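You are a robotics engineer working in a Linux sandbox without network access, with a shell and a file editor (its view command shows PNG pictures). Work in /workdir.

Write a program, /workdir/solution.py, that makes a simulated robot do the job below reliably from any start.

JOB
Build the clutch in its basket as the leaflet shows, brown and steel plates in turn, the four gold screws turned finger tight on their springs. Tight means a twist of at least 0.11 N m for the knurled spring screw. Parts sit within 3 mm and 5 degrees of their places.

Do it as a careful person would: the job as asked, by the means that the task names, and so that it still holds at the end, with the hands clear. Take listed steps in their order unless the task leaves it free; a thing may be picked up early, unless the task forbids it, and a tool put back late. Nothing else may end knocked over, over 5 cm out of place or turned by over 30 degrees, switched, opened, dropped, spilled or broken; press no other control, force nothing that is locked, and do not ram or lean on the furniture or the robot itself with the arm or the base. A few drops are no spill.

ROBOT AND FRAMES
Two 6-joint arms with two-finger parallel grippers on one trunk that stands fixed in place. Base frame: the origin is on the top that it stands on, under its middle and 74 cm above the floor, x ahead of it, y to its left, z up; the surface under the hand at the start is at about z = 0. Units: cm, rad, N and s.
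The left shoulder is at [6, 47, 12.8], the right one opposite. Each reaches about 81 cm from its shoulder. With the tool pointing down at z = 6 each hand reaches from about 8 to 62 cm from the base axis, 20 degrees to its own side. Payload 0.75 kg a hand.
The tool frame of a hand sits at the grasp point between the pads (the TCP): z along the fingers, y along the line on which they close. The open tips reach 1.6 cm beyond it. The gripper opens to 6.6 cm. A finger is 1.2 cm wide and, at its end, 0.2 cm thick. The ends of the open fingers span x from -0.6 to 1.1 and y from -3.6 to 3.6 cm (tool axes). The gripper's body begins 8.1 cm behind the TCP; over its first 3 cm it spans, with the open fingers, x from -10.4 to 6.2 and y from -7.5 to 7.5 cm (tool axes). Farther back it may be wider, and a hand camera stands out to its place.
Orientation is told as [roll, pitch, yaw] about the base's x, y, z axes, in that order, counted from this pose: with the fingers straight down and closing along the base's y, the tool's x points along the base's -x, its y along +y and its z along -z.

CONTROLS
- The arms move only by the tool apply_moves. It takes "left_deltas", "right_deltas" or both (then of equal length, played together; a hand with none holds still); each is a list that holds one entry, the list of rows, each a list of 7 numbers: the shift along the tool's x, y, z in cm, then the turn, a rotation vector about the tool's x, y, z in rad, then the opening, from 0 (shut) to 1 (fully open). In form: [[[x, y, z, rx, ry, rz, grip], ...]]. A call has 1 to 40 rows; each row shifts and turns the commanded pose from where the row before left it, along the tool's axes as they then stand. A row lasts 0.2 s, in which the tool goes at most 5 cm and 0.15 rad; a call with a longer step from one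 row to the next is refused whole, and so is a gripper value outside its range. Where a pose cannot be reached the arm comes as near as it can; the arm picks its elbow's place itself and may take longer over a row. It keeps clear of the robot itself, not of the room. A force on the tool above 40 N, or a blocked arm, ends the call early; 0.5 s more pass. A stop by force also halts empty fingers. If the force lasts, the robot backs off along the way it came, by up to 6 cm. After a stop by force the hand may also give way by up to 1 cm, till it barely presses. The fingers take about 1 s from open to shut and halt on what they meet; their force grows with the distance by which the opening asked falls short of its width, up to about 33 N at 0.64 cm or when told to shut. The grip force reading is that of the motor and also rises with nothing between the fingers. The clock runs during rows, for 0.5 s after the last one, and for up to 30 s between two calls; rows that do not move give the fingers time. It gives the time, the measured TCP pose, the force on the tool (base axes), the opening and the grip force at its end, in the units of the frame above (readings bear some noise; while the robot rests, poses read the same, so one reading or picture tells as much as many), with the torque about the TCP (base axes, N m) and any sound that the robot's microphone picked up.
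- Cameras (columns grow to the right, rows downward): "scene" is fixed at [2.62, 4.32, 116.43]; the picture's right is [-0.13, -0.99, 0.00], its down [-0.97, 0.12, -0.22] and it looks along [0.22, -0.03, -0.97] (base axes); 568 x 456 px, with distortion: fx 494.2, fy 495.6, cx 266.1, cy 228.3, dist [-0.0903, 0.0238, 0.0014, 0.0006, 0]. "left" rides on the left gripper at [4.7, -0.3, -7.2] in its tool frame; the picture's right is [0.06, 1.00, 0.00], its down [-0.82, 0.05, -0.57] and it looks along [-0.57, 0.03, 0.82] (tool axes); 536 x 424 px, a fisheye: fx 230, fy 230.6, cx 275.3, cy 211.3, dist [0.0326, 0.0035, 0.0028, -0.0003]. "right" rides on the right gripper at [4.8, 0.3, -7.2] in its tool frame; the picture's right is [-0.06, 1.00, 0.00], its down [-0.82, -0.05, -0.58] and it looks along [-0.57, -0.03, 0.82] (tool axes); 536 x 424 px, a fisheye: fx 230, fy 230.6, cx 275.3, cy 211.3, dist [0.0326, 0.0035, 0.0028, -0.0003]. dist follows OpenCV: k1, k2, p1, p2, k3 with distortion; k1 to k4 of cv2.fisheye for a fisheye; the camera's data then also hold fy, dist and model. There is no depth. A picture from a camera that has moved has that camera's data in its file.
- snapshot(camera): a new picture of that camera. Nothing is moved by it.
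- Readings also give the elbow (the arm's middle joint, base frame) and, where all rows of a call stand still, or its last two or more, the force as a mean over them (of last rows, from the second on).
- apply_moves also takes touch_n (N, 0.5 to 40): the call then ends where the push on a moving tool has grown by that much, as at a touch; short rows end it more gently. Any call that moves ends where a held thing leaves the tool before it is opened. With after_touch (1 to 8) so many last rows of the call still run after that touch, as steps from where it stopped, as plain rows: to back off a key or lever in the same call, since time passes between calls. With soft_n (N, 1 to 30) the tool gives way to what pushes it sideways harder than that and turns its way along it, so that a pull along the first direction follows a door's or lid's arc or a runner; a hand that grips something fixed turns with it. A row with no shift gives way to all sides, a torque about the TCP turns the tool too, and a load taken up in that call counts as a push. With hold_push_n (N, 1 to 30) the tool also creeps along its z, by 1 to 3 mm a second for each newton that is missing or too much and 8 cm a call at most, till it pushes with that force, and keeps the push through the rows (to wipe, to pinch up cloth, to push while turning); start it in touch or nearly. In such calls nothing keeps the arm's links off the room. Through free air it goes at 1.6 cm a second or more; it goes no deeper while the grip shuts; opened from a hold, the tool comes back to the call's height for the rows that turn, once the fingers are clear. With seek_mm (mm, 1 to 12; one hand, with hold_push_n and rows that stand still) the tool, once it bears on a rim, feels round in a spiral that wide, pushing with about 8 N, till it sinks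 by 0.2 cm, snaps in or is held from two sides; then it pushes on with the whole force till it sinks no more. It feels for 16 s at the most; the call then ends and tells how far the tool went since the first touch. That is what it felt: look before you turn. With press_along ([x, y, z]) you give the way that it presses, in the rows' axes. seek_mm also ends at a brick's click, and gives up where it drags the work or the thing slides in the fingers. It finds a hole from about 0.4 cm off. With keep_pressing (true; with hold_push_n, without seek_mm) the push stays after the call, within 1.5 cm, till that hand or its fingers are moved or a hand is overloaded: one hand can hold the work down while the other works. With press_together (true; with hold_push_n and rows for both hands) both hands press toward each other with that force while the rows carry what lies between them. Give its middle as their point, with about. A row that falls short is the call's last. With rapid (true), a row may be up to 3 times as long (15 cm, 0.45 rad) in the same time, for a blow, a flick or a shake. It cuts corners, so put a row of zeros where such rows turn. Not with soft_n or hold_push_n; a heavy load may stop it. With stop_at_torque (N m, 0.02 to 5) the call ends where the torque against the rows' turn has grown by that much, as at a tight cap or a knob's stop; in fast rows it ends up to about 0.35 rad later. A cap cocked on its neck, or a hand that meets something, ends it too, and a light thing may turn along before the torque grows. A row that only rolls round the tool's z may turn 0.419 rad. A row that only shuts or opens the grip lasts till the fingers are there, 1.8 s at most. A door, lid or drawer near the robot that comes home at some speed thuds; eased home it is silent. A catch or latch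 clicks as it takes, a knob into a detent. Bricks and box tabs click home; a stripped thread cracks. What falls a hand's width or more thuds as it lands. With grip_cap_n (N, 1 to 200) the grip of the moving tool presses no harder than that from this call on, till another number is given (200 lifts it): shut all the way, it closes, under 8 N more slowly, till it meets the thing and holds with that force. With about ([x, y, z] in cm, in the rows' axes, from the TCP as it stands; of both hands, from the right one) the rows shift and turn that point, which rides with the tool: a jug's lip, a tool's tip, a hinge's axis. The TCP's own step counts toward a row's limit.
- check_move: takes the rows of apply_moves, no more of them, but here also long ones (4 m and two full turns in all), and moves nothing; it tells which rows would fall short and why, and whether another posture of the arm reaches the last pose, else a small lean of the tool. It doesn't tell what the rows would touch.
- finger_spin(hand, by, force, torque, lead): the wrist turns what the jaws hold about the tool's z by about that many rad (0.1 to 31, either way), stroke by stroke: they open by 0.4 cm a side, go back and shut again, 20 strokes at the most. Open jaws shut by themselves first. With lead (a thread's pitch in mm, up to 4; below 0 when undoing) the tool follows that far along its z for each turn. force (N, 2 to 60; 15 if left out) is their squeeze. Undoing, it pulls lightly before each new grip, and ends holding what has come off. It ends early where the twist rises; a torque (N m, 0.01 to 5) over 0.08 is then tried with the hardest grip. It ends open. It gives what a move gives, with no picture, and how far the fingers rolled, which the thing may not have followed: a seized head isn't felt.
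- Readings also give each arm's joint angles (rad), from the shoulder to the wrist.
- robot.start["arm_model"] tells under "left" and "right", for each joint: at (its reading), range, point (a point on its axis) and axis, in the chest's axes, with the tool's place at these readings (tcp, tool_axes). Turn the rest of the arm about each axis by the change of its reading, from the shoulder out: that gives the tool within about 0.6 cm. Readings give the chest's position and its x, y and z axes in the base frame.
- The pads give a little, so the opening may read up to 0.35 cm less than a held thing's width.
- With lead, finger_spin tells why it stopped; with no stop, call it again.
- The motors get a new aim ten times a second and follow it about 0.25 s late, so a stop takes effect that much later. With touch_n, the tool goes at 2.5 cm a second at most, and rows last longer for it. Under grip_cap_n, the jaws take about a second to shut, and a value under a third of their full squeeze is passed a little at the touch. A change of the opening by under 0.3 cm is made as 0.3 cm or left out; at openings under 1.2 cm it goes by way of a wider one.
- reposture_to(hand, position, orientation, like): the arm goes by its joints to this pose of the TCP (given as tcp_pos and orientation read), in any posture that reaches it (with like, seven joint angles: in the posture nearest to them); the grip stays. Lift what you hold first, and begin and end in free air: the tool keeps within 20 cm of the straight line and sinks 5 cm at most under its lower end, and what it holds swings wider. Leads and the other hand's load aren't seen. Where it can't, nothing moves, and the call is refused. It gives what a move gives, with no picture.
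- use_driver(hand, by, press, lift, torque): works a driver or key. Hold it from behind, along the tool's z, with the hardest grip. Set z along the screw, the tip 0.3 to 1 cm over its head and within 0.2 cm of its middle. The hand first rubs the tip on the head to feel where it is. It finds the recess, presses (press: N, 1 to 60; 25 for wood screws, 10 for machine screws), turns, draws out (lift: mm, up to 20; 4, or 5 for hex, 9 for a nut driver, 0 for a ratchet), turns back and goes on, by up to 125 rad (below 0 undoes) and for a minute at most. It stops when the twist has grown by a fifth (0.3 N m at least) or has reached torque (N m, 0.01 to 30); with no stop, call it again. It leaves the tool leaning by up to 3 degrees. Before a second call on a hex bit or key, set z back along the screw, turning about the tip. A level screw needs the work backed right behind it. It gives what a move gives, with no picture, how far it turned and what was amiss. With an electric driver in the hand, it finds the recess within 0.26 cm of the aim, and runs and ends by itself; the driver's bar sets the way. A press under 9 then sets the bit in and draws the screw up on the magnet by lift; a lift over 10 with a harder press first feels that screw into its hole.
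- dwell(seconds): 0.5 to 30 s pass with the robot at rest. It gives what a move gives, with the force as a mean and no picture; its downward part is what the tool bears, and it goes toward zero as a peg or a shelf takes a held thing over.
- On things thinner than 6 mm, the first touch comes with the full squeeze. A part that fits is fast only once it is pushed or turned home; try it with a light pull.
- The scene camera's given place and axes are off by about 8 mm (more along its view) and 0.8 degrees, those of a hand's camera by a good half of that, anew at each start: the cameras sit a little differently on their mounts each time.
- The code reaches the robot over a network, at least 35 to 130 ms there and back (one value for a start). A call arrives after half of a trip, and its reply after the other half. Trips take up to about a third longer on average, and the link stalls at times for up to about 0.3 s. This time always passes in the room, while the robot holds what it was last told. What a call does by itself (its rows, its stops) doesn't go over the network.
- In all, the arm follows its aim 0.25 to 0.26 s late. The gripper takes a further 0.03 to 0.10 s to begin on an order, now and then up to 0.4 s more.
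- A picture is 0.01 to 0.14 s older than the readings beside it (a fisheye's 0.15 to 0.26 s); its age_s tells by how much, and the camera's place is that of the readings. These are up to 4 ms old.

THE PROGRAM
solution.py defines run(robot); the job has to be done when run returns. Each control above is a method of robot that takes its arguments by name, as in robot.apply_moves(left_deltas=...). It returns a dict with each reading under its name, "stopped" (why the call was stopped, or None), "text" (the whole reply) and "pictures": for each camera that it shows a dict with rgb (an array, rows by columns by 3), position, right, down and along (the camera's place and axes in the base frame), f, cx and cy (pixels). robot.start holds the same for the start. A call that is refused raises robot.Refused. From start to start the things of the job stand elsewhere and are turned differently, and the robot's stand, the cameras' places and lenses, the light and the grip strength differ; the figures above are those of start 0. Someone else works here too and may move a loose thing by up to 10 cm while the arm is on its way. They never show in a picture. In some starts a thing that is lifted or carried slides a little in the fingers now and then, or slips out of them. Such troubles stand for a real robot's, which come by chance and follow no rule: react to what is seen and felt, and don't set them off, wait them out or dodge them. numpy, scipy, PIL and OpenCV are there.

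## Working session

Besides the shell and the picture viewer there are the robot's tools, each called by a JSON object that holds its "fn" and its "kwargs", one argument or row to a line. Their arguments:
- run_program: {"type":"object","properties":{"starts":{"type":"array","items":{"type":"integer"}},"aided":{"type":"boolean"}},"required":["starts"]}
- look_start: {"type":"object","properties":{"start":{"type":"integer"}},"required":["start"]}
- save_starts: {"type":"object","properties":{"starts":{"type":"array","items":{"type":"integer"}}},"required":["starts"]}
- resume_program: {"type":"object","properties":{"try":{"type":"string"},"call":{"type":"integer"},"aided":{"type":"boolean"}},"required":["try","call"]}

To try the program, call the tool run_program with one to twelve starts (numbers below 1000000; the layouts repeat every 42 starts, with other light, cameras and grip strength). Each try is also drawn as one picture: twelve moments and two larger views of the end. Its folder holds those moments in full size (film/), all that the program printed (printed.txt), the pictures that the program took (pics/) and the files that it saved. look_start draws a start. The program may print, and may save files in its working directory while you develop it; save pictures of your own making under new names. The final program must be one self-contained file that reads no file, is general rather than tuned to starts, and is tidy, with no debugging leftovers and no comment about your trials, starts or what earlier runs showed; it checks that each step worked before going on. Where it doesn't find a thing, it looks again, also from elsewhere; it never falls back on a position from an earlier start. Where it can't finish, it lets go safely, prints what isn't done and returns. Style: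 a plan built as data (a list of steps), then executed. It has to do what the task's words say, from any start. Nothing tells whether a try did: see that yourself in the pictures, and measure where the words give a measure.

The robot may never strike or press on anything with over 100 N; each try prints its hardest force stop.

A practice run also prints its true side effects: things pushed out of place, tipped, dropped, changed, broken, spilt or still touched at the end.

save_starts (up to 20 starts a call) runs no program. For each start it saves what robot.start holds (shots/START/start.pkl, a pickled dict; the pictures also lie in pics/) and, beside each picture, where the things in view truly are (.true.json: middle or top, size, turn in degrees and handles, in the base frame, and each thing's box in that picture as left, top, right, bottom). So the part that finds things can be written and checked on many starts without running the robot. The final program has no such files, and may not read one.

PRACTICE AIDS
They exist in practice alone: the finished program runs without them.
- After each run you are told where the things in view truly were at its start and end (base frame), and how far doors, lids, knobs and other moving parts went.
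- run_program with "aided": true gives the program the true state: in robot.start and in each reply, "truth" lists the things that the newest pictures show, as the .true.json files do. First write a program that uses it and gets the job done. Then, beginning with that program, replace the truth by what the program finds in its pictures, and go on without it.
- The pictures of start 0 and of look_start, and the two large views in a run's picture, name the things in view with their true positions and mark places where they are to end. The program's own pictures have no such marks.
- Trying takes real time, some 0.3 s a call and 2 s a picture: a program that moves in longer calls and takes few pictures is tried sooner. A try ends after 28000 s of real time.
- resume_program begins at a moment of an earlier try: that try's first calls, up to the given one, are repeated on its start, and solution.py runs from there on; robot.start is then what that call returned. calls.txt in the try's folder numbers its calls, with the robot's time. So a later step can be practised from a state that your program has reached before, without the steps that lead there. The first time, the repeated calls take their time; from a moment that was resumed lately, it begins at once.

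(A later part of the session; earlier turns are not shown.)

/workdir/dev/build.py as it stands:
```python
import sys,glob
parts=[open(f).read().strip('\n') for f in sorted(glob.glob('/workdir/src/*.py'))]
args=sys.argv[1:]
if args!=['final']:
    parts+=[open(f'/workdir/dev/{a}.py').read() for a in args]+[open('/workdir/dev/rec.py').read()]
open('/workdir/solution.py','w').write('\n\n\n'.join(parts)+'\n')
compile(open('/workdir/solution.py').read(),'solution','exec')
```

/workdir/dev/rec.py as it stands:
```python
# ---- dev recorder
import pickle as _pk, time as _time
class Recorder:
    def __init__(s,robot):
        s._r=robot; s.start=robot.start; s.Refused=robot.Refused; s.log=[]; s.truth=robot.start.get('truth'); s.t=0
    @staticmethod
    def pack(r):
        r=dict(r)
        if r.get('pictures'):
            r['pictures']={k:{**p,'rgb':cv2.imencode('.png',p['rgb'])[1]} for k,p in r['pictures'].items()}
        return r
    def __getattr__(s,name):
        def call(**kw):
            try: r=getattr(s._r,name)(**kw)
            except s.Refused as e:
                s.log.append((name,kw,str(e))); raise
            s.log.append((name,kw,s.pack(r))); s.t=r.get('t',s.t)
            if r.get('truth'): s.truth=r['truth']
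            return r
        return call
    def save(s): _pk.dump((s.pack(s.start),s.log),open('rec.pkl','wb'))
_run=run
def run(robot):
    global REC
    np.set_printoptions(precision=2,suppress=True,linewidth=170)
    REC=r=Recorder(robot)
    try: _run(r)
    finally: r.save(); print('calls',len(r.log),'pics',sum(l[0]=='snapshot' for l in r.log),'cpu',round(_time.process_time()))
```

```bash
cd /workdir; cat src/50_world.py src/55_lookout.py; cat dev/xbase.py dev/xexp.py dev/xl.py | head -150
```

```text
# ---------------------------------------------------------------- what is on the table, and ways between it

class World:
    def __init__(self, arms, parts):
        self.clutch, self.parts, self.mirages = None, parts, {part: [] for part in parts}
        self.fixtures = [Thing(MAST, np.eye(4))] + [Thing(ARM_FOOT, shift(*arm.shoulder[:2], 0)) for arm in arms]
        self.forbidden, self.built, self.loose = [], [], []

    @property
    def standing(self):
        return ([self.clutch] if self.clutch else []) + self.fixtures + self.built

    @property
    def things(self):
        return self.standing + self.loose

    def missing(self, part):
        return self.parts.count(part) - sum(thing.shape is part for thing in self.built + self.loose)

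    def besides(self, thing):
        return [other for other in self.things if other is not thing]

    @contextmanager
    def without(self, thing):
        loose, self.loose = self.loose, [other for other in self.loose if other is not thing]
        try:
            yield
        finally:
            self.loose = loose

    def keep_out(self, height, behind):
        """Until the table has been looked over, count it as covered to a height, and as high as the leaflet from some x on."""
        covered = Shape(Block((0, 0, 0), (100, 100, height)), Block((behind + 50, 0, 0), (50, 100, LEAFLET.TOP)))
        self.forbidden = [Thing(OFF_LIMITS, np.eye(4)), Thing(covered, np.eye(4))]

    def gaps(self, balls, extra=(), floor=0.0):
        """The balls' distances from the floor (first row) and from each thing that is near."""
        rows = [balls.centres[:, 2] - balls.radii - floor]
        for thing in (*self.things, *self.forbidden, *extra):
            near = np.linalg.norm(balls.centres - thing.pose[:3, 3], axis=1) - balls.radii < thing.shape.size + 6
            if near.any():
                rows.append(np.full(len(near), 6.0))
                rows[-1][near] = thing.distance(balls.centres[near]) - balls.radii[near]
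        return np.array(rows)


class Rig:
    """Both arms, moving through the room without touching anything."""
    CRUISE, CLUTTER = 13.0, 2.5

    def __init__(self, robot, parts):
        self.robot = robot
        self.arms = [Arm(robot, side) for side in ("right", "left")]
        self.world = World(self.arms, parts)
        self.dice = np.random.default_rng(0)

    def other(self, arm):
        return self.arms[arm is self.arms[0]]

    def other_body(self, arm):
        other = self.other(arm)
        return Thing(Shape(other.hull(other.angles)), np.eye(4))

    def room_at(self, arm, postures):
        hulls = [arm.hull(angles) for angles in postures]
        balls = Balls(np.vstack([hull.centres for hull in hulls]), np.concatenate([hull.radii for hull in hulls]))
        return self.world.gaps(balls, extra=[self.other_body(arm)], floor=self.CLUTTER).min(0).reshape(len(hulls), -1).min(1)

    @staticmethod
    def raised(arm, pose, by):
        """A pose higher up, drawn in toward the shoulder as far as the arm needs it."""
        inward = -rot(arm.bearing(pose[:3, 3]) * Z) @ X
        poses = (frame(at=by * Z + back * inward) @ pose for back in np.arange(0, 16, 0.5))
        return next((pose for pose in poses if arm.solve(pose) is not None), None)

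    def ways(self, arm, goal):
        """Ways to a posture, the plainest first."""
        def above(angles):
            pose = self.raised(arm, arm.tool_at(angles), max(2.0, self.CRUISE - np.min(arm.hull(angles).centres[:, 2])))
            return [] if pose is None else [arm.solve(pose)]

        def drawn_in(angles, height):
            bearing = arm.bearing(arm.tool_at(angles)[:3, 3])
            home = arm.solve(frame(hand_axes(bearing), arm.shoulder * [1, 1, 0] + rot(bearing * Z) @ [27, 0, height]))
            return [] if home is None else [np.r_[home[:5], angles[5]]]

        leave, arrive = above(arm.angles), above(goal)
        yield from ([goal], leave + [goal], arrive + [goal], leave + arrive + [goal])
        for height in (24, 16, 30):
            for first, last in (([], []), (leave, []), ([], arrive), (leave, arrive)):
                yield first + drawn_in(arm.angles, height) + drawn_in(goal, height) + last + [goal]
        for count in range(240):
            via = arm.angles + (goal - arm.angles) * self.dice.random(6) + 0.25 * self.dice.normal(size=6)
            if arm.strain(arm.tool_at(via)) < 6:
                yield leave * (count % 4 > 1) + [via] + arrive * (count % 2) + [goal]

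    def travel(self, arm, pose):
        goal = arm.solve(pose)
        if goal is None:
            raise Trouble(f"the {arm.side} arm cannot reach a pose")
        best, best_lack = None, 1.5
        for count, way in enumerate(self.ways(arm, goal)):
            stops = [arm.angles, *way]
            postures = np.vstack([np.linspace(a, b, 2 + int(np.linalg.norm((b - a) * LEVERS) / 2)) for a, b in zip(stops, stops[1:])])
            gone = np.r_[0, np.cumsum(np.linalg.norm(np.diff(postures, axis=0) * LEVERS, axis=1))]
            room = self.room_at(arm, postures)
            wanted = np.minimum(2.8, np.minimum(room[0] + 0.15 * gone, room[-1] + 0.15 * (gone[-1] - gone)) - 0.2)
            lack = np.max(wanted - room)
            if lack < best_lack and room.min() > min(0.3, room[0] - 0.1, room[-1] - 0.1):
                best, best_lack = way, lack
            if best_lack <= 0.01 * count:
                break
        if best is None:
            raise Trouble(f"the {arm.side} arm finds no free way")
        arm.follow(best, 3.0 if arm.load else 4.0)

    def park(self, arm):
        outward = np.sign(arm.shoulder[1]) * 0.1
        pose = frame(hand_axes(outward), arm.shoulder * [1, 1, 0] + rot(outward * Z) @ [20, 0, 24])
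        if arm.miss(pose) > 4:
            self.travel(arm, pose)

    def rise(self, arm, by):
        """Lift the hand straight up, as far as that goes, and on inward."""
        start = arm.tool
        straight = [height for height in np.arange(by, 0.4, -0.5) if arm.solve(shift(0, 0, height) @ start) is not None]
        if straight:
            arm.move(shift(0, 0, straight[0]) @ start, 0.2, 1, 1.2)
        slanting = self.raised(arm, start, by)
        if (not straight or straight[0] < by - 0.1) and slanting is not None:
            arm.move(slanting, 0.2, 1, 1.2)
# ---------------------------------------------------------------- looking about

class Lookout(Rig):
    """Finds out where the arms truly are and what lies where."""

    def __init__(self, robot, parts):
        super().__init__(robot, parts)
        self.setbacks, self.lost = 0, []

    def noise(self):
        """Added to costs, so that after a setback another way is tried."""
        return 0.7 * min(self.setbacks, 4) * self.dice.random()

    def use(self, arm):
        self.park(self.other(arm))

    def free_postures(self, arm, poses, room):
        postures = [arm.solve(pose) for pose in poses if arm.strain(pose) < 2.5]
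        return [angles for angles, gap in zip(postures, self.room_at(arm, postures)) if gap > room] if postures else []

    def look_from(self, arm, angles):
        self.travel(arm, arm.tool_at(angles))
        if arm.grip < 1:
            arm.set_opening(FULL_OPENING)
        return arm.look()

    def first_views(self):
        yield [arm.look() for arm in self.arms]
        for arm in self.arms:
            self.use(arm)
            for place in lattice((32, 24), np.sign(arm.shoulder[1]) * np.array([0, -10, 12]), [0]).reshape(-1, 3):
                poses = [arm.look_pose(place, arm.bearing(place), slant, 34) for slant in (0.3, 0.5, 0.7)]
                yield [self.look_from(arm, angles) for angles in self.free_postures(arm, poses, 2)[:1]]

    def find_the_clutch(self):
        self.world.keep_out(11, 48)
        for views in self.first_views():
            fits = [fit for view in views for fit in find_clutch(view)]
            if fits:
                pose = max(fits, key=lambda fit: fit.support).pose
                self.world.clutch = Thing(CLUTCH, shift(*pose[:2, 3], 0) @ yawed(heading(pose)))
                self.world.keep_out(8, pose[0, 3] + 20)
                return
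        raise Trouble("the clutch basket is nowhere to be seen")

    def calibrate(self, arm, clutch_known):
        """Look at the clutch from all sides, and learn the arm's errors from where it appears."""
        clutch = self.world.clutch
        middle = carry(clutch.pose, 3 * Z)
        poses = [arm.look_pose(middle, arm.bearing(middle) + turn, slant, distance, aside) for slant in (0.2, 0.45, 0, 0.75, -0.3)
                 for turn in both_ways(0.8, 1.6, 2.5) for distance in (28, 24) for aside in both_ways(0.3)]
        postures = self.free_postures(arm, poses, 4.5)
        views, sightings = [], []
        for angles in varied(postures, 8) + varied(postures[1::2], 8):
            view = self.look_from(arm, angles)
            fit = fit_clutch_roughly(view, clutch.pose)
            if fit.support > 0.68 and fit.count > 200 and abs(difference(clutch.pose, fit.pose)[5]) < 0.4:
                views.append(view)
                sightings.append(Sighting.of(view, fit))
                clutch.pose, misfit = calibrate(arm, sightings, clutch.pose, clutch_known)
                if len(sightings) >= 8 and misfit < 1.5:
                    break
        else:
            if len(sightings) < 5 or misfit > 3:
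                raise Trouble(f"the {arm.side} camera does not show the clutch well enough")
        for view in views:
            view.tool, view.pose = arm.tool_at(view.angles), arm.tool_at(view.angles) @ arm.mount
        arm.white = white_balance(views, clutch)
        if not clutch_known:
            clutch.pose = max((clutch.pose, clutch.pose @ yawed(np.pi / 2)),
                              key=lambda pose: fit_edges(views, outline_of(CLUTCH), pose, [0.1] * 3 + [0.005] * 3, (2, 1.5)).support)

    def survey(self, arm):
        """Pictures that show the arm's part of the table, each place from several sides."""
        cells = lattice(np.arange(1, 72, 3), np.arange(-63, 64, 3), [1]).reshape(-1, 3)
        own, foreign = (np.hypot(*(cells - each.shoulder)[:, :2].T) for each in (arm, self.other(arm)))
        cells = cells[(own > 11) & (own < 70) & (own < foreign + 8)]
        inward = -np.sign(arm.shoulder[1])
        poses = [frame(hand_axes(inward * bearing + turn, slant), arm.shoulder * [1, 1, 0] + rot(inward * bearing * Z) @ [reach, 0, height])
                 for bearing in np.arange(-0.7, 1.5, 0.3) for reach, height in ((18, 22), (28, 22), (38, 22), (47, 19), (42, 32))
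                 for turn in both_ways(0.9, 1.8) for slant in (0.15, 0.5)]
        postures = self.free_postures(arm, poses, 3)
        eye, worth = arm.look(), []
        for angles in postures:
            eye.tool, eye.pose = arm.tool_at(angles), arm.tool_at(angles) @ arm.mount
            distance = np.linalg.norm(cells - eye.eye, axis=1)
            worth.append(eye.sees(cells) * ramp(distance, 52, 32) * ramp(eye.eye[2] / distance, 0.45, 0.7))
        lack, chosen = np.full(len(cells), 2.6), []
        while len(chosen) < 11:
            gains = np.minimum(worth, lack) @ lack
            gains[chosen] = 0
            if gains.max() < 0.04 * len(cells):
                break
            chosen.append(int(gains.argmax()))
            lack = np.maximum(lack - worth[chosen[-1]], 0)
        return [self.look_from(arm, angles) for angles in varied([postures[k] for k in chosen], len(chosen))]

    def by_range(self, point):
        return sorted(self.arms, key=lambda arm: arm.range_to(point))

    def close_views(self, thing, arm, count=2, distance=None):
        """Pictures of a thing from close by and from different sides."""
        self.use(arm)
        near = distance or (17 if isinstance(thing.shape, SmallPart) else 23)
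        options = []
        for turn, slant, farther in lattice(np.linspace(-np.pi, np.pi, 12, endpoint=False), (0.15, 0.4, 0.65, 0.9), (0, 4, 9)).reshape(-1, 3):
            pose = arm.look_pose(thing.core, arm.bearing(thing.core) + turn, slant, near + farther)
            cost = arm.strain(pose) + 0.2 * farther + 2 * abs(slant - 0.4) + 0.2 * abs(turn) + self.noise()
            if np.isfinite(cost):
                options.append((cost, arm.solve(pose), (pose @ arm.mount)[:3, 3]))
        rooms = self.room_at(arm, [angles for _, angles, _ in options]) if options else []
        options = [(cost + 6 * self.veiled(thing, eye), angles, unit(eye - thing.core))
                   for (cost, angles, eye), room in zip(options, rooms) if room > 2.5]
        views = []
        while options and len(views) < count:
            _, angles, side = min(options, key=lambda option: option[0])
            views.append(self.look_from(arm, angles))
            options = [(cost + 12 * max(0, 0.6 - np.linalg.norm(other - side)), later, other) for cost, later, other in options if later is not angles]
        return views

    def veiled(self, thing, eye):
        """How much of a thing is hidden from eye; a plate that is seen edge on counts as hidden."""
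        edge_on = isinstance(thing.shape, Plate) * ramp(abs(unit(eye - thing.core) @ thing.pose[:3, 2]), 0.75, 0.3)
        return edge_on + np.mean(~unhidden(eye, thing.rims, self.world.besides(thing)))

    def views_round(self, thing, count, distance=None):
        """Close views from both arms, as far as they reach."""
        near, far = self.by_range(thing.core)
        views = self.close_views(thing, far, count // 2, distance) if far.range_to(thing.core) < 72 else []
        return views + self.close_views(thing, near, count - len(views), distance)

    def note_parts(self, views, low, high, parts, heights=()):
        """Add to the loose things those missing parts that the pictures show."""
        world = self.world
        charts = [Chart(views, low, high, z) for z in (1.3, 0.3, 2.2, *heights)]
        for part in parts:
            world.loose += find_parts(views, part, charts, world.things, world.missing(part), world.mirages[part])

    def look_over(self):
        """Calibrate both arms and find everything on the table."""
        world, views = self.world, []
        self.find_the_clutch()
        for rank, arm in enumerate(self.by_range(world.clutch.pose[:3, 3])):
            self.use(arm)
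            self.calibrate(arm, rank > 0)
            views += self.survey(arm)
        for shape, z in ((LEAFLET, 0.3), (REST, 1.3), (RACK, 2.2)):
            world.fixtures += find_fixtures(views, shape, Chart(views, *TABLE, z), world.standing)
        if any(thing.shape is LEAFLET for thing in world.fixtures):
            world.forbidden.pop()
        self.note_parts(views, *TABLE, PARTS)

    def search(self, part):
        """Look the whole table over again for a part."""
        views = []
        for arm in self.arms:
            self.use(arm)
            views += self.survey(arm)
        self.note_parts(views, *TABLE, [part])
        self.world.mirages[part].clear()

    def search_near(self, part, place):
        """Look for a part that has gone from a place. By the clutch it may stand high, so the hands keep above that."""
        world, low, high = self.world, place[:2] - 19, place[:2] + 19
        world.forbidden.append(Thing(Shape(Tube(12, 0, 10.5)), world.clutch.pose))
        try:
            views = self.views_round(Thing(part, shift(*place[:2], 2)), 6, 25)
        finally:
            world.forbidden.pop()
        if views and isinstance(part, Plate):
            pose, score = find_fallen(views, part, low, high, world.things)
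            if score > part.least_score:
                return world.loose.append(Thing(part, pose))
        if views:
            self.note_parts(views, low, high, [part], np.arange(3.3, 11, 1.1) if isinstance(part, SmallPart) else ())

    def find_again(self, part, place):
        """Search round a place, then the whole table, then round the clutch; tells whether the part is found."""
        lacking = self.world.missing(part)
        self.search_near(part, place)
        if self.world.missing(part) == lacking:
            self.search(part)
        if self.world.missing(part) == lacking:
            self.search_near(part, self.world.clutch.pose[:3, 3])
        return self.world.missing(part) < lacking

    def examine(self, thing):
        """Measure a loose thing's pose from close by."""
        part, others = thing.shape, self.world.besides(thing)
        views = self.close_views(thing, self.by_range(thing.core)[0])
        if not views:
            raise Trouble(f"the {part.name} cannot be looked at")
        pose, score = locate(views, part, thing.pose, others)
        if 0.3 < score < (0.84 if part is SCREW else 0.72):
            pose, score = locate(self.views_round(Thing(part, pose), 4) or views, part, pose, others)
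        if score < 0.55 - 0.02 * min(self.setbacks, 6) or is_taken(Thing(part, pose), others):
            self.world.loose.remove(thing)
            self.world.mirages[part].append(frame(at=thing.core))
            self.lost.append(thing)
            raise Trouble(f"the {part.name} is not where it was")
        thing.pose = pose
import pickle
VIEWS={}
def keep(name,v): VIEWS[name]=v; return v
def dump():
    pickle.dump({k:dict(v.__dict__,rgb=v.rgb.astype(np.float16),clear=v.clear>0,layers={}) for k,v in VIEWS.items()},open('views.pkl','wb'))
def truth_to_world(robot,clutch):
    br=[t['centre'] for t in robot.start['truth'] if 'brown' in t['name']]
    return clutch@shift(-min(t[0] for t in br)-4.5,19-min(t[1] for t in br),0)
class _P(pickle.Pickler):
    def persistent_id(s,o):
        if type(o).__name__ in('Recorder','Replay','Fake'): return ('robot',)
        if isinstance(o,type) and 'Refus' in o.__name__: return ('g','Trouble')
        if isinstance(o,type) and globals().get(o.__name__) is o and o.__module__==Arm.__module__: return ('g',o.__name__)
        if isinstance(o,Shape):
            for k,v in globals().items():
                if v is o: return ('g',k)
def save_state(name,obj):
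    with open(name,'wb') as f: _P(f).dump(obj)
def load_state(name,robot):
    class U(pickle.Unpickler):
        def persistent_load(s,p): return robot if p[0]=='robot' else globals()[p[1]]
    return U(open(name,'rb')).load()
KIND={'brown':BROWN,'steel':STEEL,'press':PRESSURE_PLATE,'clutc':LIFTER,'green':SPRING,'knurl':SCREW}
HEIGHT={BROWN:.3,STEEL:.2,PRESSURE_PLATE:2.6,LIFTER:3.4,SPRING:2.4,SCREW:.25}
def truths(kind,T=None): return [t for t in (T or REC.truth) if KIND.get(t['name'][:5]) is kind]
def tpose(t,W):
    k=KIND[t['name'][:5]];c=np.array(t['centre'],float)
    R=rot(np.radians(t['yaw'])*Z)@rot(np.radians(t['tilt'])*X)
    return W@frame(R,c)@shift(0,0,-HEIGHT[k]/2)
def six(d): return f"{d[:3]*10} mm {np.degrees(d[3:])} deg"
# ---- dev logging hooks
import os,traceback,copy
LOG=open('log.txt','w',buffering=1);META=[];CUR={}
def log(*a): print(f'[{len(REC.log)+CUR.get("off",0)} v{len(META)-1}]',*a,file=LOG)
def hook(cls,name,after=None,before=None):
    f=getattr(cls,name)
    def g(s,*a,**k):
        pre=before(s,*a,**k) if before else None
        r=f(s,*a,**k)
        if after: after(s,r,pre,*a,**k)
        return r
    setattr(cls,name,g)
def s6(d): return '('+' '.join(f'{x:.1f}' for x in d[:3]*10)+' mm|'+' '.join(f'{x:.1f}' for x in np.degrees(d[3:]))+')'
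def TW():
    B=CUR['B'];c=B.world.clutch.pose;c=c@yawed(wrapped(heading(c),np.pi/2)-heading(c))
    if 'O' not in CUR:
        import json;s=int(os.getcwd().split('start')[-1].split('/')[0].split('_')[0])%42;T={}
        for cam in['scene','left','right']:
            for t in json.load(open(f'/workdir/shots/{s}/pics/000_{cam}.true.json'))['things']: T[t['name'],tuple(t['centre'])]=t
        br=[t['centre'] for t in T.values() if 'brown' in t['name']];CUR['O']=shift(-min(t[0] for t in br)-4.5,19-min(t[1] for t in br),0)
    return c@CUR['O']
def vs_truth(part,pose):
    T=truths(part) if REC.truth else []
    if not T: return ''
    m=HEIGHT[part]/2*Z;W=TW();t=min(T,key=lambda t:np.linalg.norm(carry(W,t['centre'])-carry(pose,m)))
    return f"truth err {np.round((carry(pose,m)-carry(W,t['centre']))*10,1)} tilt {t['tilt']}/{np.degrees(lean(pose)):.0f} yaw {t['yaw']:.0f}"
def _view(s,v,pre):
    B=CUR.get('B')
    META.append(dict(call=len(REC.log)-1,side=s.side,pose=v.pose,tool=v.tool,angles=v.angles,white=s.white,opening=s.opening,held=s.held,load=s.load and s.load.shape.name,truth=REC.truth,
        things=B and [(getattr(t.shape,'name',type(t.shape).__name__),t.pose.copy(),t in B.world.built) for t in B.world.things]));v.index=len(META)-1
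hook(Arm,'look',_view)
FITS=[]
_fe=fit_edges
def fit_edges(*a,**k):
    f=_fe(*a,**k);FITS.append(f);del FITS[:-40];return f
_rf=refit
RF=[]
def refit(view,thing,*a):
    f=_rf(view,thing,*a);RF.append(f);META[view.index].setdefault('fits',[]).append((thing.shape.name,thing.pose,f.pose,f.support));return f
_lo=locate
def locate(views,part,guess,others,finely=True):
    r=_lo(views,part,guess,others,finely)
    if finely: log('locate',part.name,np.round(carry(r[0],part.core),1),'score %.2f'%r[1],vs_truth(part,r[0]));META[-1]['located']=(part.name,r[0])
    return r
_ff=find_fallen
def find_fallen(views,part,low,high,others):
    r=_ff(views,part,low,high,others);META[-1]['fallen']=(part.name,[v.index for v in views],low,high,r)
    log('fallen',part.name,len(views),'views','score %.2f'%r[1],*([] if r[0] is None else [np.round(carry(inverse(CUR['B'].world.clutch.pose)@r[0],part.core),1),vs_truth(part,r[0])]))
    return r
def clr(*a,**k): RF.clear()
def sups(): return (' '.join(f'{f.support:.2f}' for f in RF) if len(RF)<9 else f'[{len(RF)}] max {max(f.support for f in RF):.2f}')+f' n{RF[0].count}'
hook(Lookout,'note_parts',lambda s,r,p,*a:log('loose',[(t.shape.name[:6],*np.round(t.core,1).tolist()) for t in s.world.loose if t.shape in a[3]],'fixtures',[type(t.shape).__name__ for t in s.world.fixtures[3:]]))
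hook(Handler,'spot',lambda s,r,p,arm,t,*d:log('spot',s6(difference(p,t.pose)),sups(),vs_truth(t.shape,t.pose)),lambda s,arm,t,*d:(clr(),t.pose)[1])
hook(Handler,'grasp',lambda s,r,p,t,k:log('grasp',k.arm.side,'w',k.arm.opening,'of',round(k.grip.width,2),'miss',s6(difference(t.pose@k.pose,k.arm.tool))))
hook(Handler,'check_hold',lambda s,r,p,arm,v:log('hold',s6(difference(inverse(p)@frame(at=PAD),inverse(arm.held)@frame(at=PAD))),'w',arm.opening,sups(),vs_truth(arm.load.shape,arm.tool@arm.held)),lambda s,arm,v:(clr(),arm.held)[1])
hook(Handler,'pick',None,lambda s,t,k:log('PICK',t.shape.name,k.arm.side,np.round(t.core,1),'slope %.2f'%slope(t.pose@k.pose),'upper',k.grip.upper,'table',k.grip.on_table,'open',round(k.opening,1)))
hook(Handler,'hand_over',None,lambda s,g,p,k:log('HAND OVER at',np.round(p[:3,3]),'axis',np.round(p[:3,2],1)))
hook(Handler,'put_down',None,lambda s,a,p:log('PUT DOWN at',np.round(p[:3,3],1),'lean %.2f'%lean(p)))
def _sc(s,r,p,v,*m):
    META[v.index]['clutch']=r;CUR['c']=r;a=[a for a in s.arms if a.load]
    log(' clutch',s6(difference(s.world.clutch.pose,r)),'%.2f/%.2f n%d'%(FITS[-2].support,FITS[-1].support,FITS[-1].count),*(['part at',s6(difference(r@CUR['step'].at(0),a[0].tool@a[0].held))] if a else []))
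hook(Fitter,'sight_clutch',lambda s,r,p,v,*m,**k:_sc(s,r,p,v))
hook(Fitter,'insert',None,lambda s,a,st,turn:(CUR.update(turn=turn),log('INSERT',a.side,'slope %.2f'%slope(st.at(0)@turn@inverse(a.held)))))
hook(Fitter,'lower',lambda s,r,*a:log('lowered',r))
hook(Fitter,'settled',lambda s,r,p,v,st,least:log('settled',r is not None and s6(difference(st.at(st.seat[2]),r)),sups(),r is not None and vs_truth(st.part,s.world.clutch.pose@r)),clr)
hook(Arm,'press',lambda s,r,p,*a,**k:log('press',s6(difference(p,s.tool)),REC.log[-2][2]['stopped'] and REC.log[-2][2]['stopped'][28:70]),lambda s,*a,**k:s.tool)
def _yaw(arm):
    S=[t for t in truths(SCREW) if t['centre'][2]>8] if REC.truth else []
    return min(S,key=lambda t:np.linalg.norm(carry(TW(),t['centre'])-carry(arm.tool,TIP)))['yaw'] if S else 0
hook(Tightener,'stroke',lambda s,r,p,arm,pose,*a,**k:log('stroke made %d res %d tw %.2f'%(np.degrees(r[0]),r[1],r[2]),'turned',int((p-_yaw(arm)+40)%360-40),'gf',max(l[2][arm.side+'_gripper_force'] for l in REC.log[-4:]),'off',np.round((carry(arm.tool,TIP)-carry(pose,TIP))*10,1),arm.reply.get('sound') or ''),lambda s,arm,*a,**k:_yaw(arm))
hook(Arm,'anchor',lambda s,r,p:p[0] or (s.anchored and np.abs(carry(s.tool,TIP)-p[1]).max()<.15) or log('anchor',s.side,s.anchored,'moved',np.round((carry(s.tool,TIP)-p[1])*10,1)),lambda s:(s.anchored,carry(s.tool,TIP)))
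def _mv(s,r,p,pose,within=.3,tries=3,*a,**k):
    if tries>1: MOVES.append((within,tries,len(REC.log)-p,r))
MOVES=[]
hook(Arm,'move',_mv,lambda *a,**k:len(REC.log))
hook(Planner,'route',lambda s,r,p,*a:log('route',round(r[0],1),r[1] and r[1].__name__))
def _co(s,step):
    CUR['step']=step;n=len(REC.log)+CUR.get('off',0);log('=====',step.name,'t',REC.t,'cpu',round(_time.process_time()))
    save_state(f'state{PLAN.index(step):02d}_{n}.pkl',s)
hook(Builder,'carry_out',None,_co)
_T=Trouble.__init__
def _ti(s,m): _T(s,m);log('TROUBLE',m,'in',[f.name for f in traceback.extract_stack()[-6:-1]],sups() if RF else '')
Trouble.__init__=_ti
_bi=Builder.__init__
def _b(s,*a): _bi(s,*a);CUR['B']=s
Builder.__init__=_b
_run0=run
def run(robot):
    try:
        if RESUME:
            f,last=RESUME;f=__import__('glob').glob(f'/workdir/runs/{f}*')[0];B=CUR['B']=load_state(f,robot);k=int(f.split('state')[1][:2]);CUR['off']=int(f.split('_')[-1][:-4])
            for a in B.arms: a.note(robot.start)
            try:
                for step in PLAN[k:last]: B.carry_out(step)
            except Trouble as t: print('STOP',t)
            B.clear_hands()
        else: _run0(robot)
    finally:
        pickle.dump(META,open('meta.pkl','wb'));log('END t',REC.t,'moves',len(MOVES),'calls/move %.2f'%np.mean([m[2] for m in MOVES]),'missed',sum(not m[3] for m in MOVES));print('t',REC.t,'MB',__import__('resource').getrusage(0).ru_maxrss//1024)
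RESUME=None
```

```bash
cd /workdir/dev; ls ../runs | tail -50; timeout 500 python t32.py new 037_start1740 | tail -20
```

```text
030_start8
031_start12
031_start2
031_start20
031_start5
032_start14
032_start17
032_start22
032_start23
032_start4
032_start9
033_start13
033_start18
033_start3
034_start24
034_start25
034_start26
034_start27
034_start28
034_start31
035_start32
035_start34
035_start36
035_start38
035_start39
035_start41
036_start166
036_start221
036_start301
036_start462
036_start579
036_start733
037_start1224
037_start1331
037_start1589
037_start1740
037_start808
037_start996
038_start2100
038_start2143
038_start2186
038_start2273
038_start2316
038_start2359
039_start129034
039_start174571
039_start588449
039_start762563
039_start782396
039_start85515
1740 first brown pl 1.0 direct right pick bend 1.10 slope 0.00 | place 0.9 bend 1.49 over 1.40 slope 0.00 1s
1740 first steel pl 2.0 direct right pick bend 2.54 slope 0.14 | place 1.6 bend 1.73 over 1.65 slope 0.00 3s
1740 second brown p 2.0 direct left pick bend 1.60 slope 0.15 | place 1.6 bend 0.85 over 0.70 slope 0.15 2s
1740 second steel p 3.0 direct right pick bend 2.53 slope 0.01 | place 1.7 bend 1.50 over 1.41 slope 0.00 4s
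1740 third brown pl 2.0 direct left pick bend 1.60 slope 0.15 | place 1.6 bend 0.85 over 0.70 slope 0.15 2s
1740 lifter 0.7 direct right pick bend 2.07 slope 0.12 | place 0.7 bend 1.71 over 1.59 slope 0.12 1s
1740 pressure plate 2.7 direct left pick bend 1.96 slope 0.45 | place 1.6 bend 0.99 over 0.93 slope 0.45 1s
1740 spring 1 0.1 direct right pick bend 1.62 slope 0.12 | place 0.0 bend 1.55 over 1.51 slope 0.12 0s
1740 spring 2 0.1 direct right pick bend 1.66 slope 0.12 | place 0.1 bend 1.61 over 1.57 slope 0.12 0s
1740 spring 3 0.1 direct right pick bend 1.44 slope 0.12 | place 0.0 bend 1.78 over 1.74 slope 0.12 0s
1740 spring 4 0.2 direct right pick bend 2.40 slope 0.12 | place 0.1 bend 1.67 over 1.62 slope 0.12 0s
1740 screw 1 0.5 direct right pick bend 1.67 slope 0.22 | place 0.0 bend 1.55 over 1.50 slope 0.12 0s
1740 screw 2 0.6 direct right pick bend 2.39 slope 0.20 | place 0.0 bend 1.39 over 1.33 slope 0.12 0s
1740 screw 3 10.1 hand_to_hand right pick bend 2.48 slope 0.16 | place 0.4 bend 0.95 over 0.88 slope 0.45 2s
1740 screw 4 10.0 hand_to_hand right pick bend 2.53 slope 0.12 | place 0.6 bend 0.82 over 0.74 slope 0.45 2s
```

```bash
cd /workdir; python dev/build.py xbase xexp xl; wc -l solution.py; python -c "import ast;ast.parse(open('solution.py').read())"; ps -p 6094 -o pid,cmd; df -h /workdir | tail -1; cat dev/mem.sh
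```

```text
2725 solution.py
  PID CMD
 6094 bash dev/mem.sh
/dev/vda        252G   12G   70G  15% /
while true; do echo $(date +%T) $(free -m | awk 'NR==2{print $3}') $(ps -eo rss,cmd --sort=-rss | awk 'NR>1&&NR<8{printf "%d ",$1/1024}'); sleep 20; done
```

{"fn": "run_program", "kwargs": {
  "starts": [174571,61,60,45,81,70],
  "aided": true
}}

```text
start 174571: the program ran to its end; ended at 2149 s after 1272 calls; force stops 0; side effects: none; picture: runs/040_start174571/film.png
truly, at the start (base frame, cm): brown friction plate middle [28.5, 9.0, 1.5], turned -90.0 degrees; steel clutch plate middle [14.5, -17.7, 0.1], turned -121.0 degrees; brown friction plate middle [28.5, 25.0, 1.5], turned -90.0 degrees; steel clutch plate middle [30.0, -43.8, 1.4], turned -87.0 degrees; brown friction plate middle [44.5, 9.0, 1.5], turned -90.0 degrees; clutch lifter middle [44.1, -58.9, 1.7], turned 73.0 degrees; pressure plate middle [48.9, 36.2, 1.3], turned 66.0 degrees; green clutch spring middle [49.8, -7.4, 1.2], turned 3.0 degrees; green clutch spring middle [52.4, -16.1, 1.2], turned -167.0 degrees; green clutch spring middle [38.9, -40.4, 1.2], turned 147.0 degrees; green clutch spring middle [48.3, -2.5, 1.2], turned -53.0 degrees; knurled spring screw middle [38.9, -16.8, 2.1], turned -81.0 degrees; knurled spring screw middle [25.4, -21.0, 1.0], turned -164.0 degrees; knurled spring screw middle [44.3, -35.3, 1.2], turned -38.0 degrees; knurled spring screw middle [27.0, -44.7, 1.3], turned -13.0 degrees
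truly, at the end (base frame, cm): brown friction plate middle [33.0, -10.0, 4.8], turned 0.0 degrees; brown friction plate middle [33.0, -9.9, 5.8], turned 90.0 degrees; brown friction plate middle [33.0, -10.0, 5.3], turned 180.0 degrees; pressure plate middle [33.0, -10.0, 7.2], turned -91.0 degrees; green clutch spring middle [31.1, -8.1, 8.0], turned 71.0 degrees; green clutch spring middle [31.1, -11.9, 8.0], turned -138.0 degrees; green clutch spring middle [34.9, -12.0, 8.0], turned -124.0 degrees; green clutch spring middle [34.9, -8.1, 8.0], turned -44.0 degrees; knurled spring screw middle [34.9, -8.1, 9.4], turned 39.0 degrees; knurled spring screw middle [31.1, -8.1, 9.4], turned 132.0 degrees; knurled spring screw middle [31.1, -11.9, 9.4], turned 171.0 degrees; knurled spring screw middle [34.9, -11.9, 9.4], turned 91.0 degrees
t 2149.1 MB 551
calls 1272 pics 222 cpu 118

start 61: the program ran to its end; ended at 2188 s after 1225 calls; force stops 0; side effects: none; picture: runs/040_start61/film.png
truly, at the start (base frame, cm): brown friction plate middle [28.5, 9.0, 1.5], turned -90.0 degrees; steel clutch plate middle [14.5, -17.7, 0.1], turned -121.0 degrees; brown friction plate middle [28.5, 25.0, 1.5], turned -90.0 degrees; steel clutch plate middle [30.0, -43.8, 1.4], turned -87.0 degrees; brown friction plate middle [44.5, 9.0, 1.5], turned -90.0 degrees; clutch lifter middle [44.1, -58.9, 1.7], turned 73.0 degrees; pressure plate middle [48.9, 36.2, 1.3], turned 66.0 degrees; green clutch spring middle [49.8, -7.4, 1.2], turned 3.0 degrees; green clutch spring middle [52.4, -16.1, 1.2], turned -167.0 degrees; green clutch spring middle [38.9, -40.4, 1.2], turned 147.0 degrees; green clutch spring middle [48.3, -2.5, 1.2], turned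 -53.0 degrees; knurled spring screw middle [38.9, -16.8, 2.1], turned -81.0 degrees; knurled spring screw middle [25.4, -21.0, 1.0], turned -164.0 degrees; knurled spring screw middle [44.3, -35.3, 1.2], turned -38.0 degrees; knurled spring screw middle [27.0, -44.7, 1.3], turned -13.0 degrees
truly, at the end (base frame, cm): brown friction plate middle [33.0, -10.0, 4.8], turned 0.0 degrees; brown friction plate middle [33.0, -10.0, 5.8], turned 89.0 degrees; brown friction plate middle [33.0, -10.0, 5.3], turned 180.0 degrees; pressure plate middle [33.0, -10.0, 7.2], turned -90.0 degrees; green clutch spring middle [34.8, -8.1, 8.0], turned 20.0 degrees; green clutch spring middle [31.0, -11.9, 8.0], turned -137.0 degrees; green clutch spring middle [34.8, -11.9, 8.0], turned -125.0 degrees; green clutch spring middle [31.0, -8.1, 8.0], turned 5.0 degrees; knurled spring screw middle [34.9, -8.1, 9.4], turned -12.0 degrees; knurled spring screw middle [31.1, -8.1, 9.4], turned -138.0 degrees; knurled spring screw middle [31.1, -11.9, 9.4], turned -175.0 degrees; knurled spring screw middle [34.9, -11.9, 9.4], turned 15.0 degrees
screw 4: the left arm was stopped: stopped in row 7 (left hand): the held thing left the tool; the commanded pose is now the measured one
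t 2188.0 MB 546
calls 1225 pics 211 cpu 120

start 60: the program ran to its end; ended at 2547 s after 1445 calls; force stops 0; side effects: none; picture: runs/040_start60/film.png
truly, at the start (base frame, cm): brown friction plate middle [23.5, 9.0, 1.5], turned -90.0 degrees; steel clutch plate middle [18.6, -25.5, 0.8], turned -97.0 degrees; brown friction plate middle [23.5, 25.0, 1.5], turned -90.0 degrees; steel clutch plate middle [23.5, -45.0, 1.4], turned -90.0 degrees; brown friction plate middle [39.5, 9.0, 1.5], turned -90.0 degrees; clutch lifter middle [37.4, -27.6, 1.7], turned -12.0 degrees; pressure plate middle [44.0, 31.2, 1.3], turned -170.0 degrees; green clutch spring middle [45.2, -21.6, 1.2], turned -166.0 degrees; green clutch spring middle [32.6, -57.1, 1.2], turned -131.0 degrees; green clutch spring middle [41.3, -15.3, 1.2], turned 83.0 degrees; green clutch spring middle [56.9, -42.8, 1.2], turned -87.0 degrees; knurled spring screw middle [38.4, -9.3, 0.9], turned -23.0 degrees; knurled spring screw middle [23.7, -54.2, 1.2], turned -43.0 degrees; knurled spring screw middle [24.2, -36.0, 1.4], turned 21.0 degrees; knurled spring screw middle [15.4, -18.4, 1.0], turned -166.0 degrees; leaflet middle [61.0, -13.9, 13.3], turned -90.0 degrees
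truly, at the end (base frame, cm): brown friction plate middle [28.0, -10.0, 4.8], turned 0.0 degrees; brown friction plate middle [28.0, -10.0, 5.8], turned -90.0 degrees; brown friction plate middle [28.0, -10.0, 5.3], turned -90.0 degrees; pressure plate middle [28.0, -10.0, 7.2], turned 180.0 degrees; green clutch spring middle [26.1, -8.1, 8.0], turned -75.0 degrees; green clutch spring middle [29.9, -11.9, 8.0], turned -12.0 degrees; green clutch spring middle [29.8, -8.1, 8.0], turned 95.0 degrees; green clutch spring middle [26.0, -11.9, 8.0], turned -42.0 degrees; knurled spring screw middle [29.9, -8.1, 9.4], turned 117.0 degrees; knurled spring screw middle [29.9, -11.9, 9.4], turned -89.0 degrees; knurled spring screw middle [26.1, -11.9, 9.4], turned 154.0 degrees; knurled spring screw middle [26.1, -8.1, 9.4], turned -155.0 degrees
screw 4: the fingers missed the screw
screw 4: the left arm cannot reach a pose
screw 4: the screw does not go in
t 2547.1 MB 548
calls 1445 pics 235 cpu 125

start 45: the program ran to its end; ended at 2261 s after 1325 calls; force stops 0; side effects: none; picture: runs/040_start45/film.png
truly, at the start (base frame, cm): brown friction plate middle [23.5, 29.0, 1.5], turned -90.0 degrees; steel clutch plate middle [23.8, -9.4, 1.4], turned -93.0 degrees; brown friction plate middle [23.5, 45.0, 1.5], turned -90.0 degrees; steel clutch plate middle [23.5, -25.0, 1.4], turned -90.0 degrees; brown friction plate middle [39.5, 29.0, 1.5], turned -90.0 degrees; clutch lifter middle [14.6, -9.7, 1.7], turned -78.0 degrees; pressure plate middle [54.0, 47.5, 1.3], turned 31.0 degrees; green clutch spring middle [15.4, 5.9, 1.2], turned -97.0 degrees; green clutch spring middle [17.2, -1.1, 1.2], turned -5.0 degrees; green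 clutch spring middle [38.5, -33.5, 1.2], turned 9.0 degrees; green clutch spring middle [13.4, -23.8, 1.2], turned -152.0 degrees; knurled spring screw middle [32.0, 2.9, 2.1], turned 163.0 degrees; knurled spring screw middle [47.2, -19.3, 1.2], turned -81.0 degrees; knurled spring screw middle [45.9, -22.3, 1.2], turned 149.0 degrees; knurled spring screw middle [27.3, -34.4, 1.2], turned 31.0 degrees; leaflet middle [61.1, 16.7, 13.3], turned -95.0 degrees
truly, at the end (base frame, cm): brown friction plate middle [28.0, 10.0, 4.8], turned 180.0 degrees; brown friction plate middle [28.0, 10.0, 5.8], turned -180.0 degrees; clutch lifter middle [28.0, 10.0, 6.3], turned -52.0 degrees; pressure plate middle [28.0, 10.1, 7.2], turned -90.0 degrees; green clutch spring middle [30.0, 11.9, 8.0], turned -123.0 degrees; green clutch spring middle [29.9, 8.1, 8.0], turned 95.0 degrees; green clutch spring middle [26.0, 8.0, 8.0], turned -64.0 degrees; knurled spring screw middle [29.9, 11.9, 9.4], turned -33.0 degrees; knurled spring screw middle [26.1, 11.9, 9.4], turned 93.0 degrees; knurled spring screw middle [26.1, 8.1, 9.4], turned -122.0 degrees; knurled spring screw middle [29.9, 8.1, 9.4], turned -46.0 degrees
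screw 1: the fingers missed the screw
t 2260.8 MB 544
calls 1325 pics 220 cpu 138

start 81: the program ran to its end; ended at 2263 s after 1320 calls; force stops 0; side effects: none; picture: runs/040_start81/film.png
truly, at the start (base frame, cm): brown friction plate middle [28.5, 24.0, 1.5], turned -90.0 degrees; steel clutch plate middle [21.2, -14.0, 0.8], turned -90.0 degrees; brown friction plate middle [28.5, 40.0, 1.5], turned -90.0 degrees; steel clutch plate middle [31.7, -30.4, 1.4], turned -90.0 degrees; brown friction plate middle [44.5, 24.0, 1.5], turned -90.0 degrees; clutch lifter middle [17.9, 7.0, 1.7], turned 179.0 degrees; pressure plate middle [43.7, 48.4, 1.3], turned 89.0 degrees; green clutch spring middle [59.7, -30.6, 1.2], turned -136.0 degrees; green clutch spring middle [40.7, -33.4, 1.2], turned 60.0 degrees; green clutch spring middle [41.8, -13.2, 1.2], turned -148.0 degrees; green clutch spring middle [36.9, -12.5, 1.2], turned -123.0 degrees; knurled spring screw middle [47.0, 6.6, 1.2], turned -34.0 degrees; knurled spring screw middle [37.7, -33.4, 1.2], turned 34.0 degrees; knurled spring screw middle [14.9, -20.2, 1.2], turned -122.0 degrees; knurled spring screw middle [19.9, -32.4, 1.2], turned 83.0 degrees; leaflet middle [65.0, -0.6, 13.3], turned -86.0 degrees
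truly, at the end (base frame, cm): brown friction plate middle [32.9, 5.0, 4.8], turned -180.0 degrees; brown friction plate middle [33.0, 5.0, 5.8], turned 179.0 degrees; brown friction plate middle [33.0, 5.0, 5.3], turned 179.0 degrees; clutch lifter middle [33.0, 5.0, 6.3], turned -148.0 degrees; pressure plate middle [33.0, 5.0, 7.2], turned 0.0 degrees; green clutch spring middle [34.8, 3.1, 8.0], turned -47.0 degrees; green clutch spring middle [31.0, 3.1, 8.0], turned 104.0 degrees; green clutch spring middle [31.1, 6.9, 8.0], turned -75.0 degrees; green clutch spring middle [34.9, 6.9, 8.0], turned -142.0 degrees; knurled spring screw middle [34.9, 6.9, 9.4], turned 177.0 degrees; knurled spring screw middle [31.1, 3.1, 9.4], turned -162.0 degrees; knurled spring screw middle [31.1, 6.9, 9.4], turned 70.0 degrees; knurled spring screw middle [34.9, 3.1, 9.4], turned 111.0 degrees
first steel plate: the steel plate is not where it was
second steel plate: the steel plate is not where it was
tightening screw 4: the screw's head slid out of the fingers
t 2263.2 MB 551
calls 1320 pics 218 cpu 122

start 70: the program ran to its end; ended at 2228 s after 1303 calls; force stops 0; side effects: none; picture: runs/040_start70/film.png
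truly, at the start (base frame, cm): brown friction plate middle [28.5, 24.0, 1.5], turned -90.0 degrees; steel clutch plate middle [30.5, -14.4, 1.4], turned -90.0 degrees; brown friction plate middle [28.5, 40.0, 1.5], turned -90.0 degrees; steel clutch plate middle [28.4, -29.0, 1.4], turned -89.0 degrees; brown friction plate middle [44.5, 24.0, 1.5], turned -90.0 degrees; clutch lifter middle [8.8, -8.3, 1.7], turned 29.0 degrees; pressure plate middle [48.4, 44.2, 1.3], turned -143.0 degrees; green clutch spring middle [43.1, -22.0, 1.2], turned 6.0 degrees; green clutch spring middle [35.3, -39.1, 1.2], turned 143.0 degrees; green clutch spring middle [38.7, -30.7, 1.2], turned -109.0 degrees; green clutch spring middle [43.1, -4.0, 1.2], turned 19.0 degrees; knurled spring screw middle [48.8, 5.0, 1.2], turned 140.0 degrees; knurled spring screw middle [20.8, -33.9, 1.0], turned -7.0 degrees; knurled spring screw middle [36.3, -18.2, 1.2], turned 74.0 degrees; knurled spring screw middle [48.4, -39.9, 1.2], turned -75.0 degrees; leaflet middle [63.9, 1.0, 13.3], turned -89.0 degrees
truly, at the end (base frame, cm): brown friction plate middle [33.0, 5.1, 4.8], turned 180.0 degrees; brown friction plate middle [33.0, 5.0, 5.8], turned 180.0 degrees; brown friction plate middle [33.0, 5.1, 5.3], turned 180.0 degrees; clutch lifter middle [33.0, 5.0, 6.3], turned -34.0 degrees; pressure plate middle [33.0, 5.0, 7.2], turned 180.0 degrees; green clutch spring middle [31.0, 6.9, 8.0], turned 72.0 degrees; green clutch spring middle [34.9, 3.1, 8.0], turned -173.0 degrees; green clutch spring middle [31.1, 3.2, 8.0], turned -81.0 degrees; green clutch spring middle [34.8, 7.0, 8.0], turned -40.0 degrees; knurled spring screw middle [34.9, 6.9, 9.4], turned -146.0 degrees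; knurled spring screw middle [31.1, 3.1, 9.4], turned 108.0 degrees; knurled spring screw middle [31.1, 6.9, 9.4], turned 107.0 degrees; knurled spring screw middle [34.9, 3.1, 9.4], turned 13.0 degrees
second brown plate: the left arm was stopped: stopped in row 6 (left hand): the held thing left the tool; the commanded pose is now the measured one
pressure plate: the pressure plate is not where it was
t 2227.9 MB 551
calls 1303 pics 225 cpu 123
```

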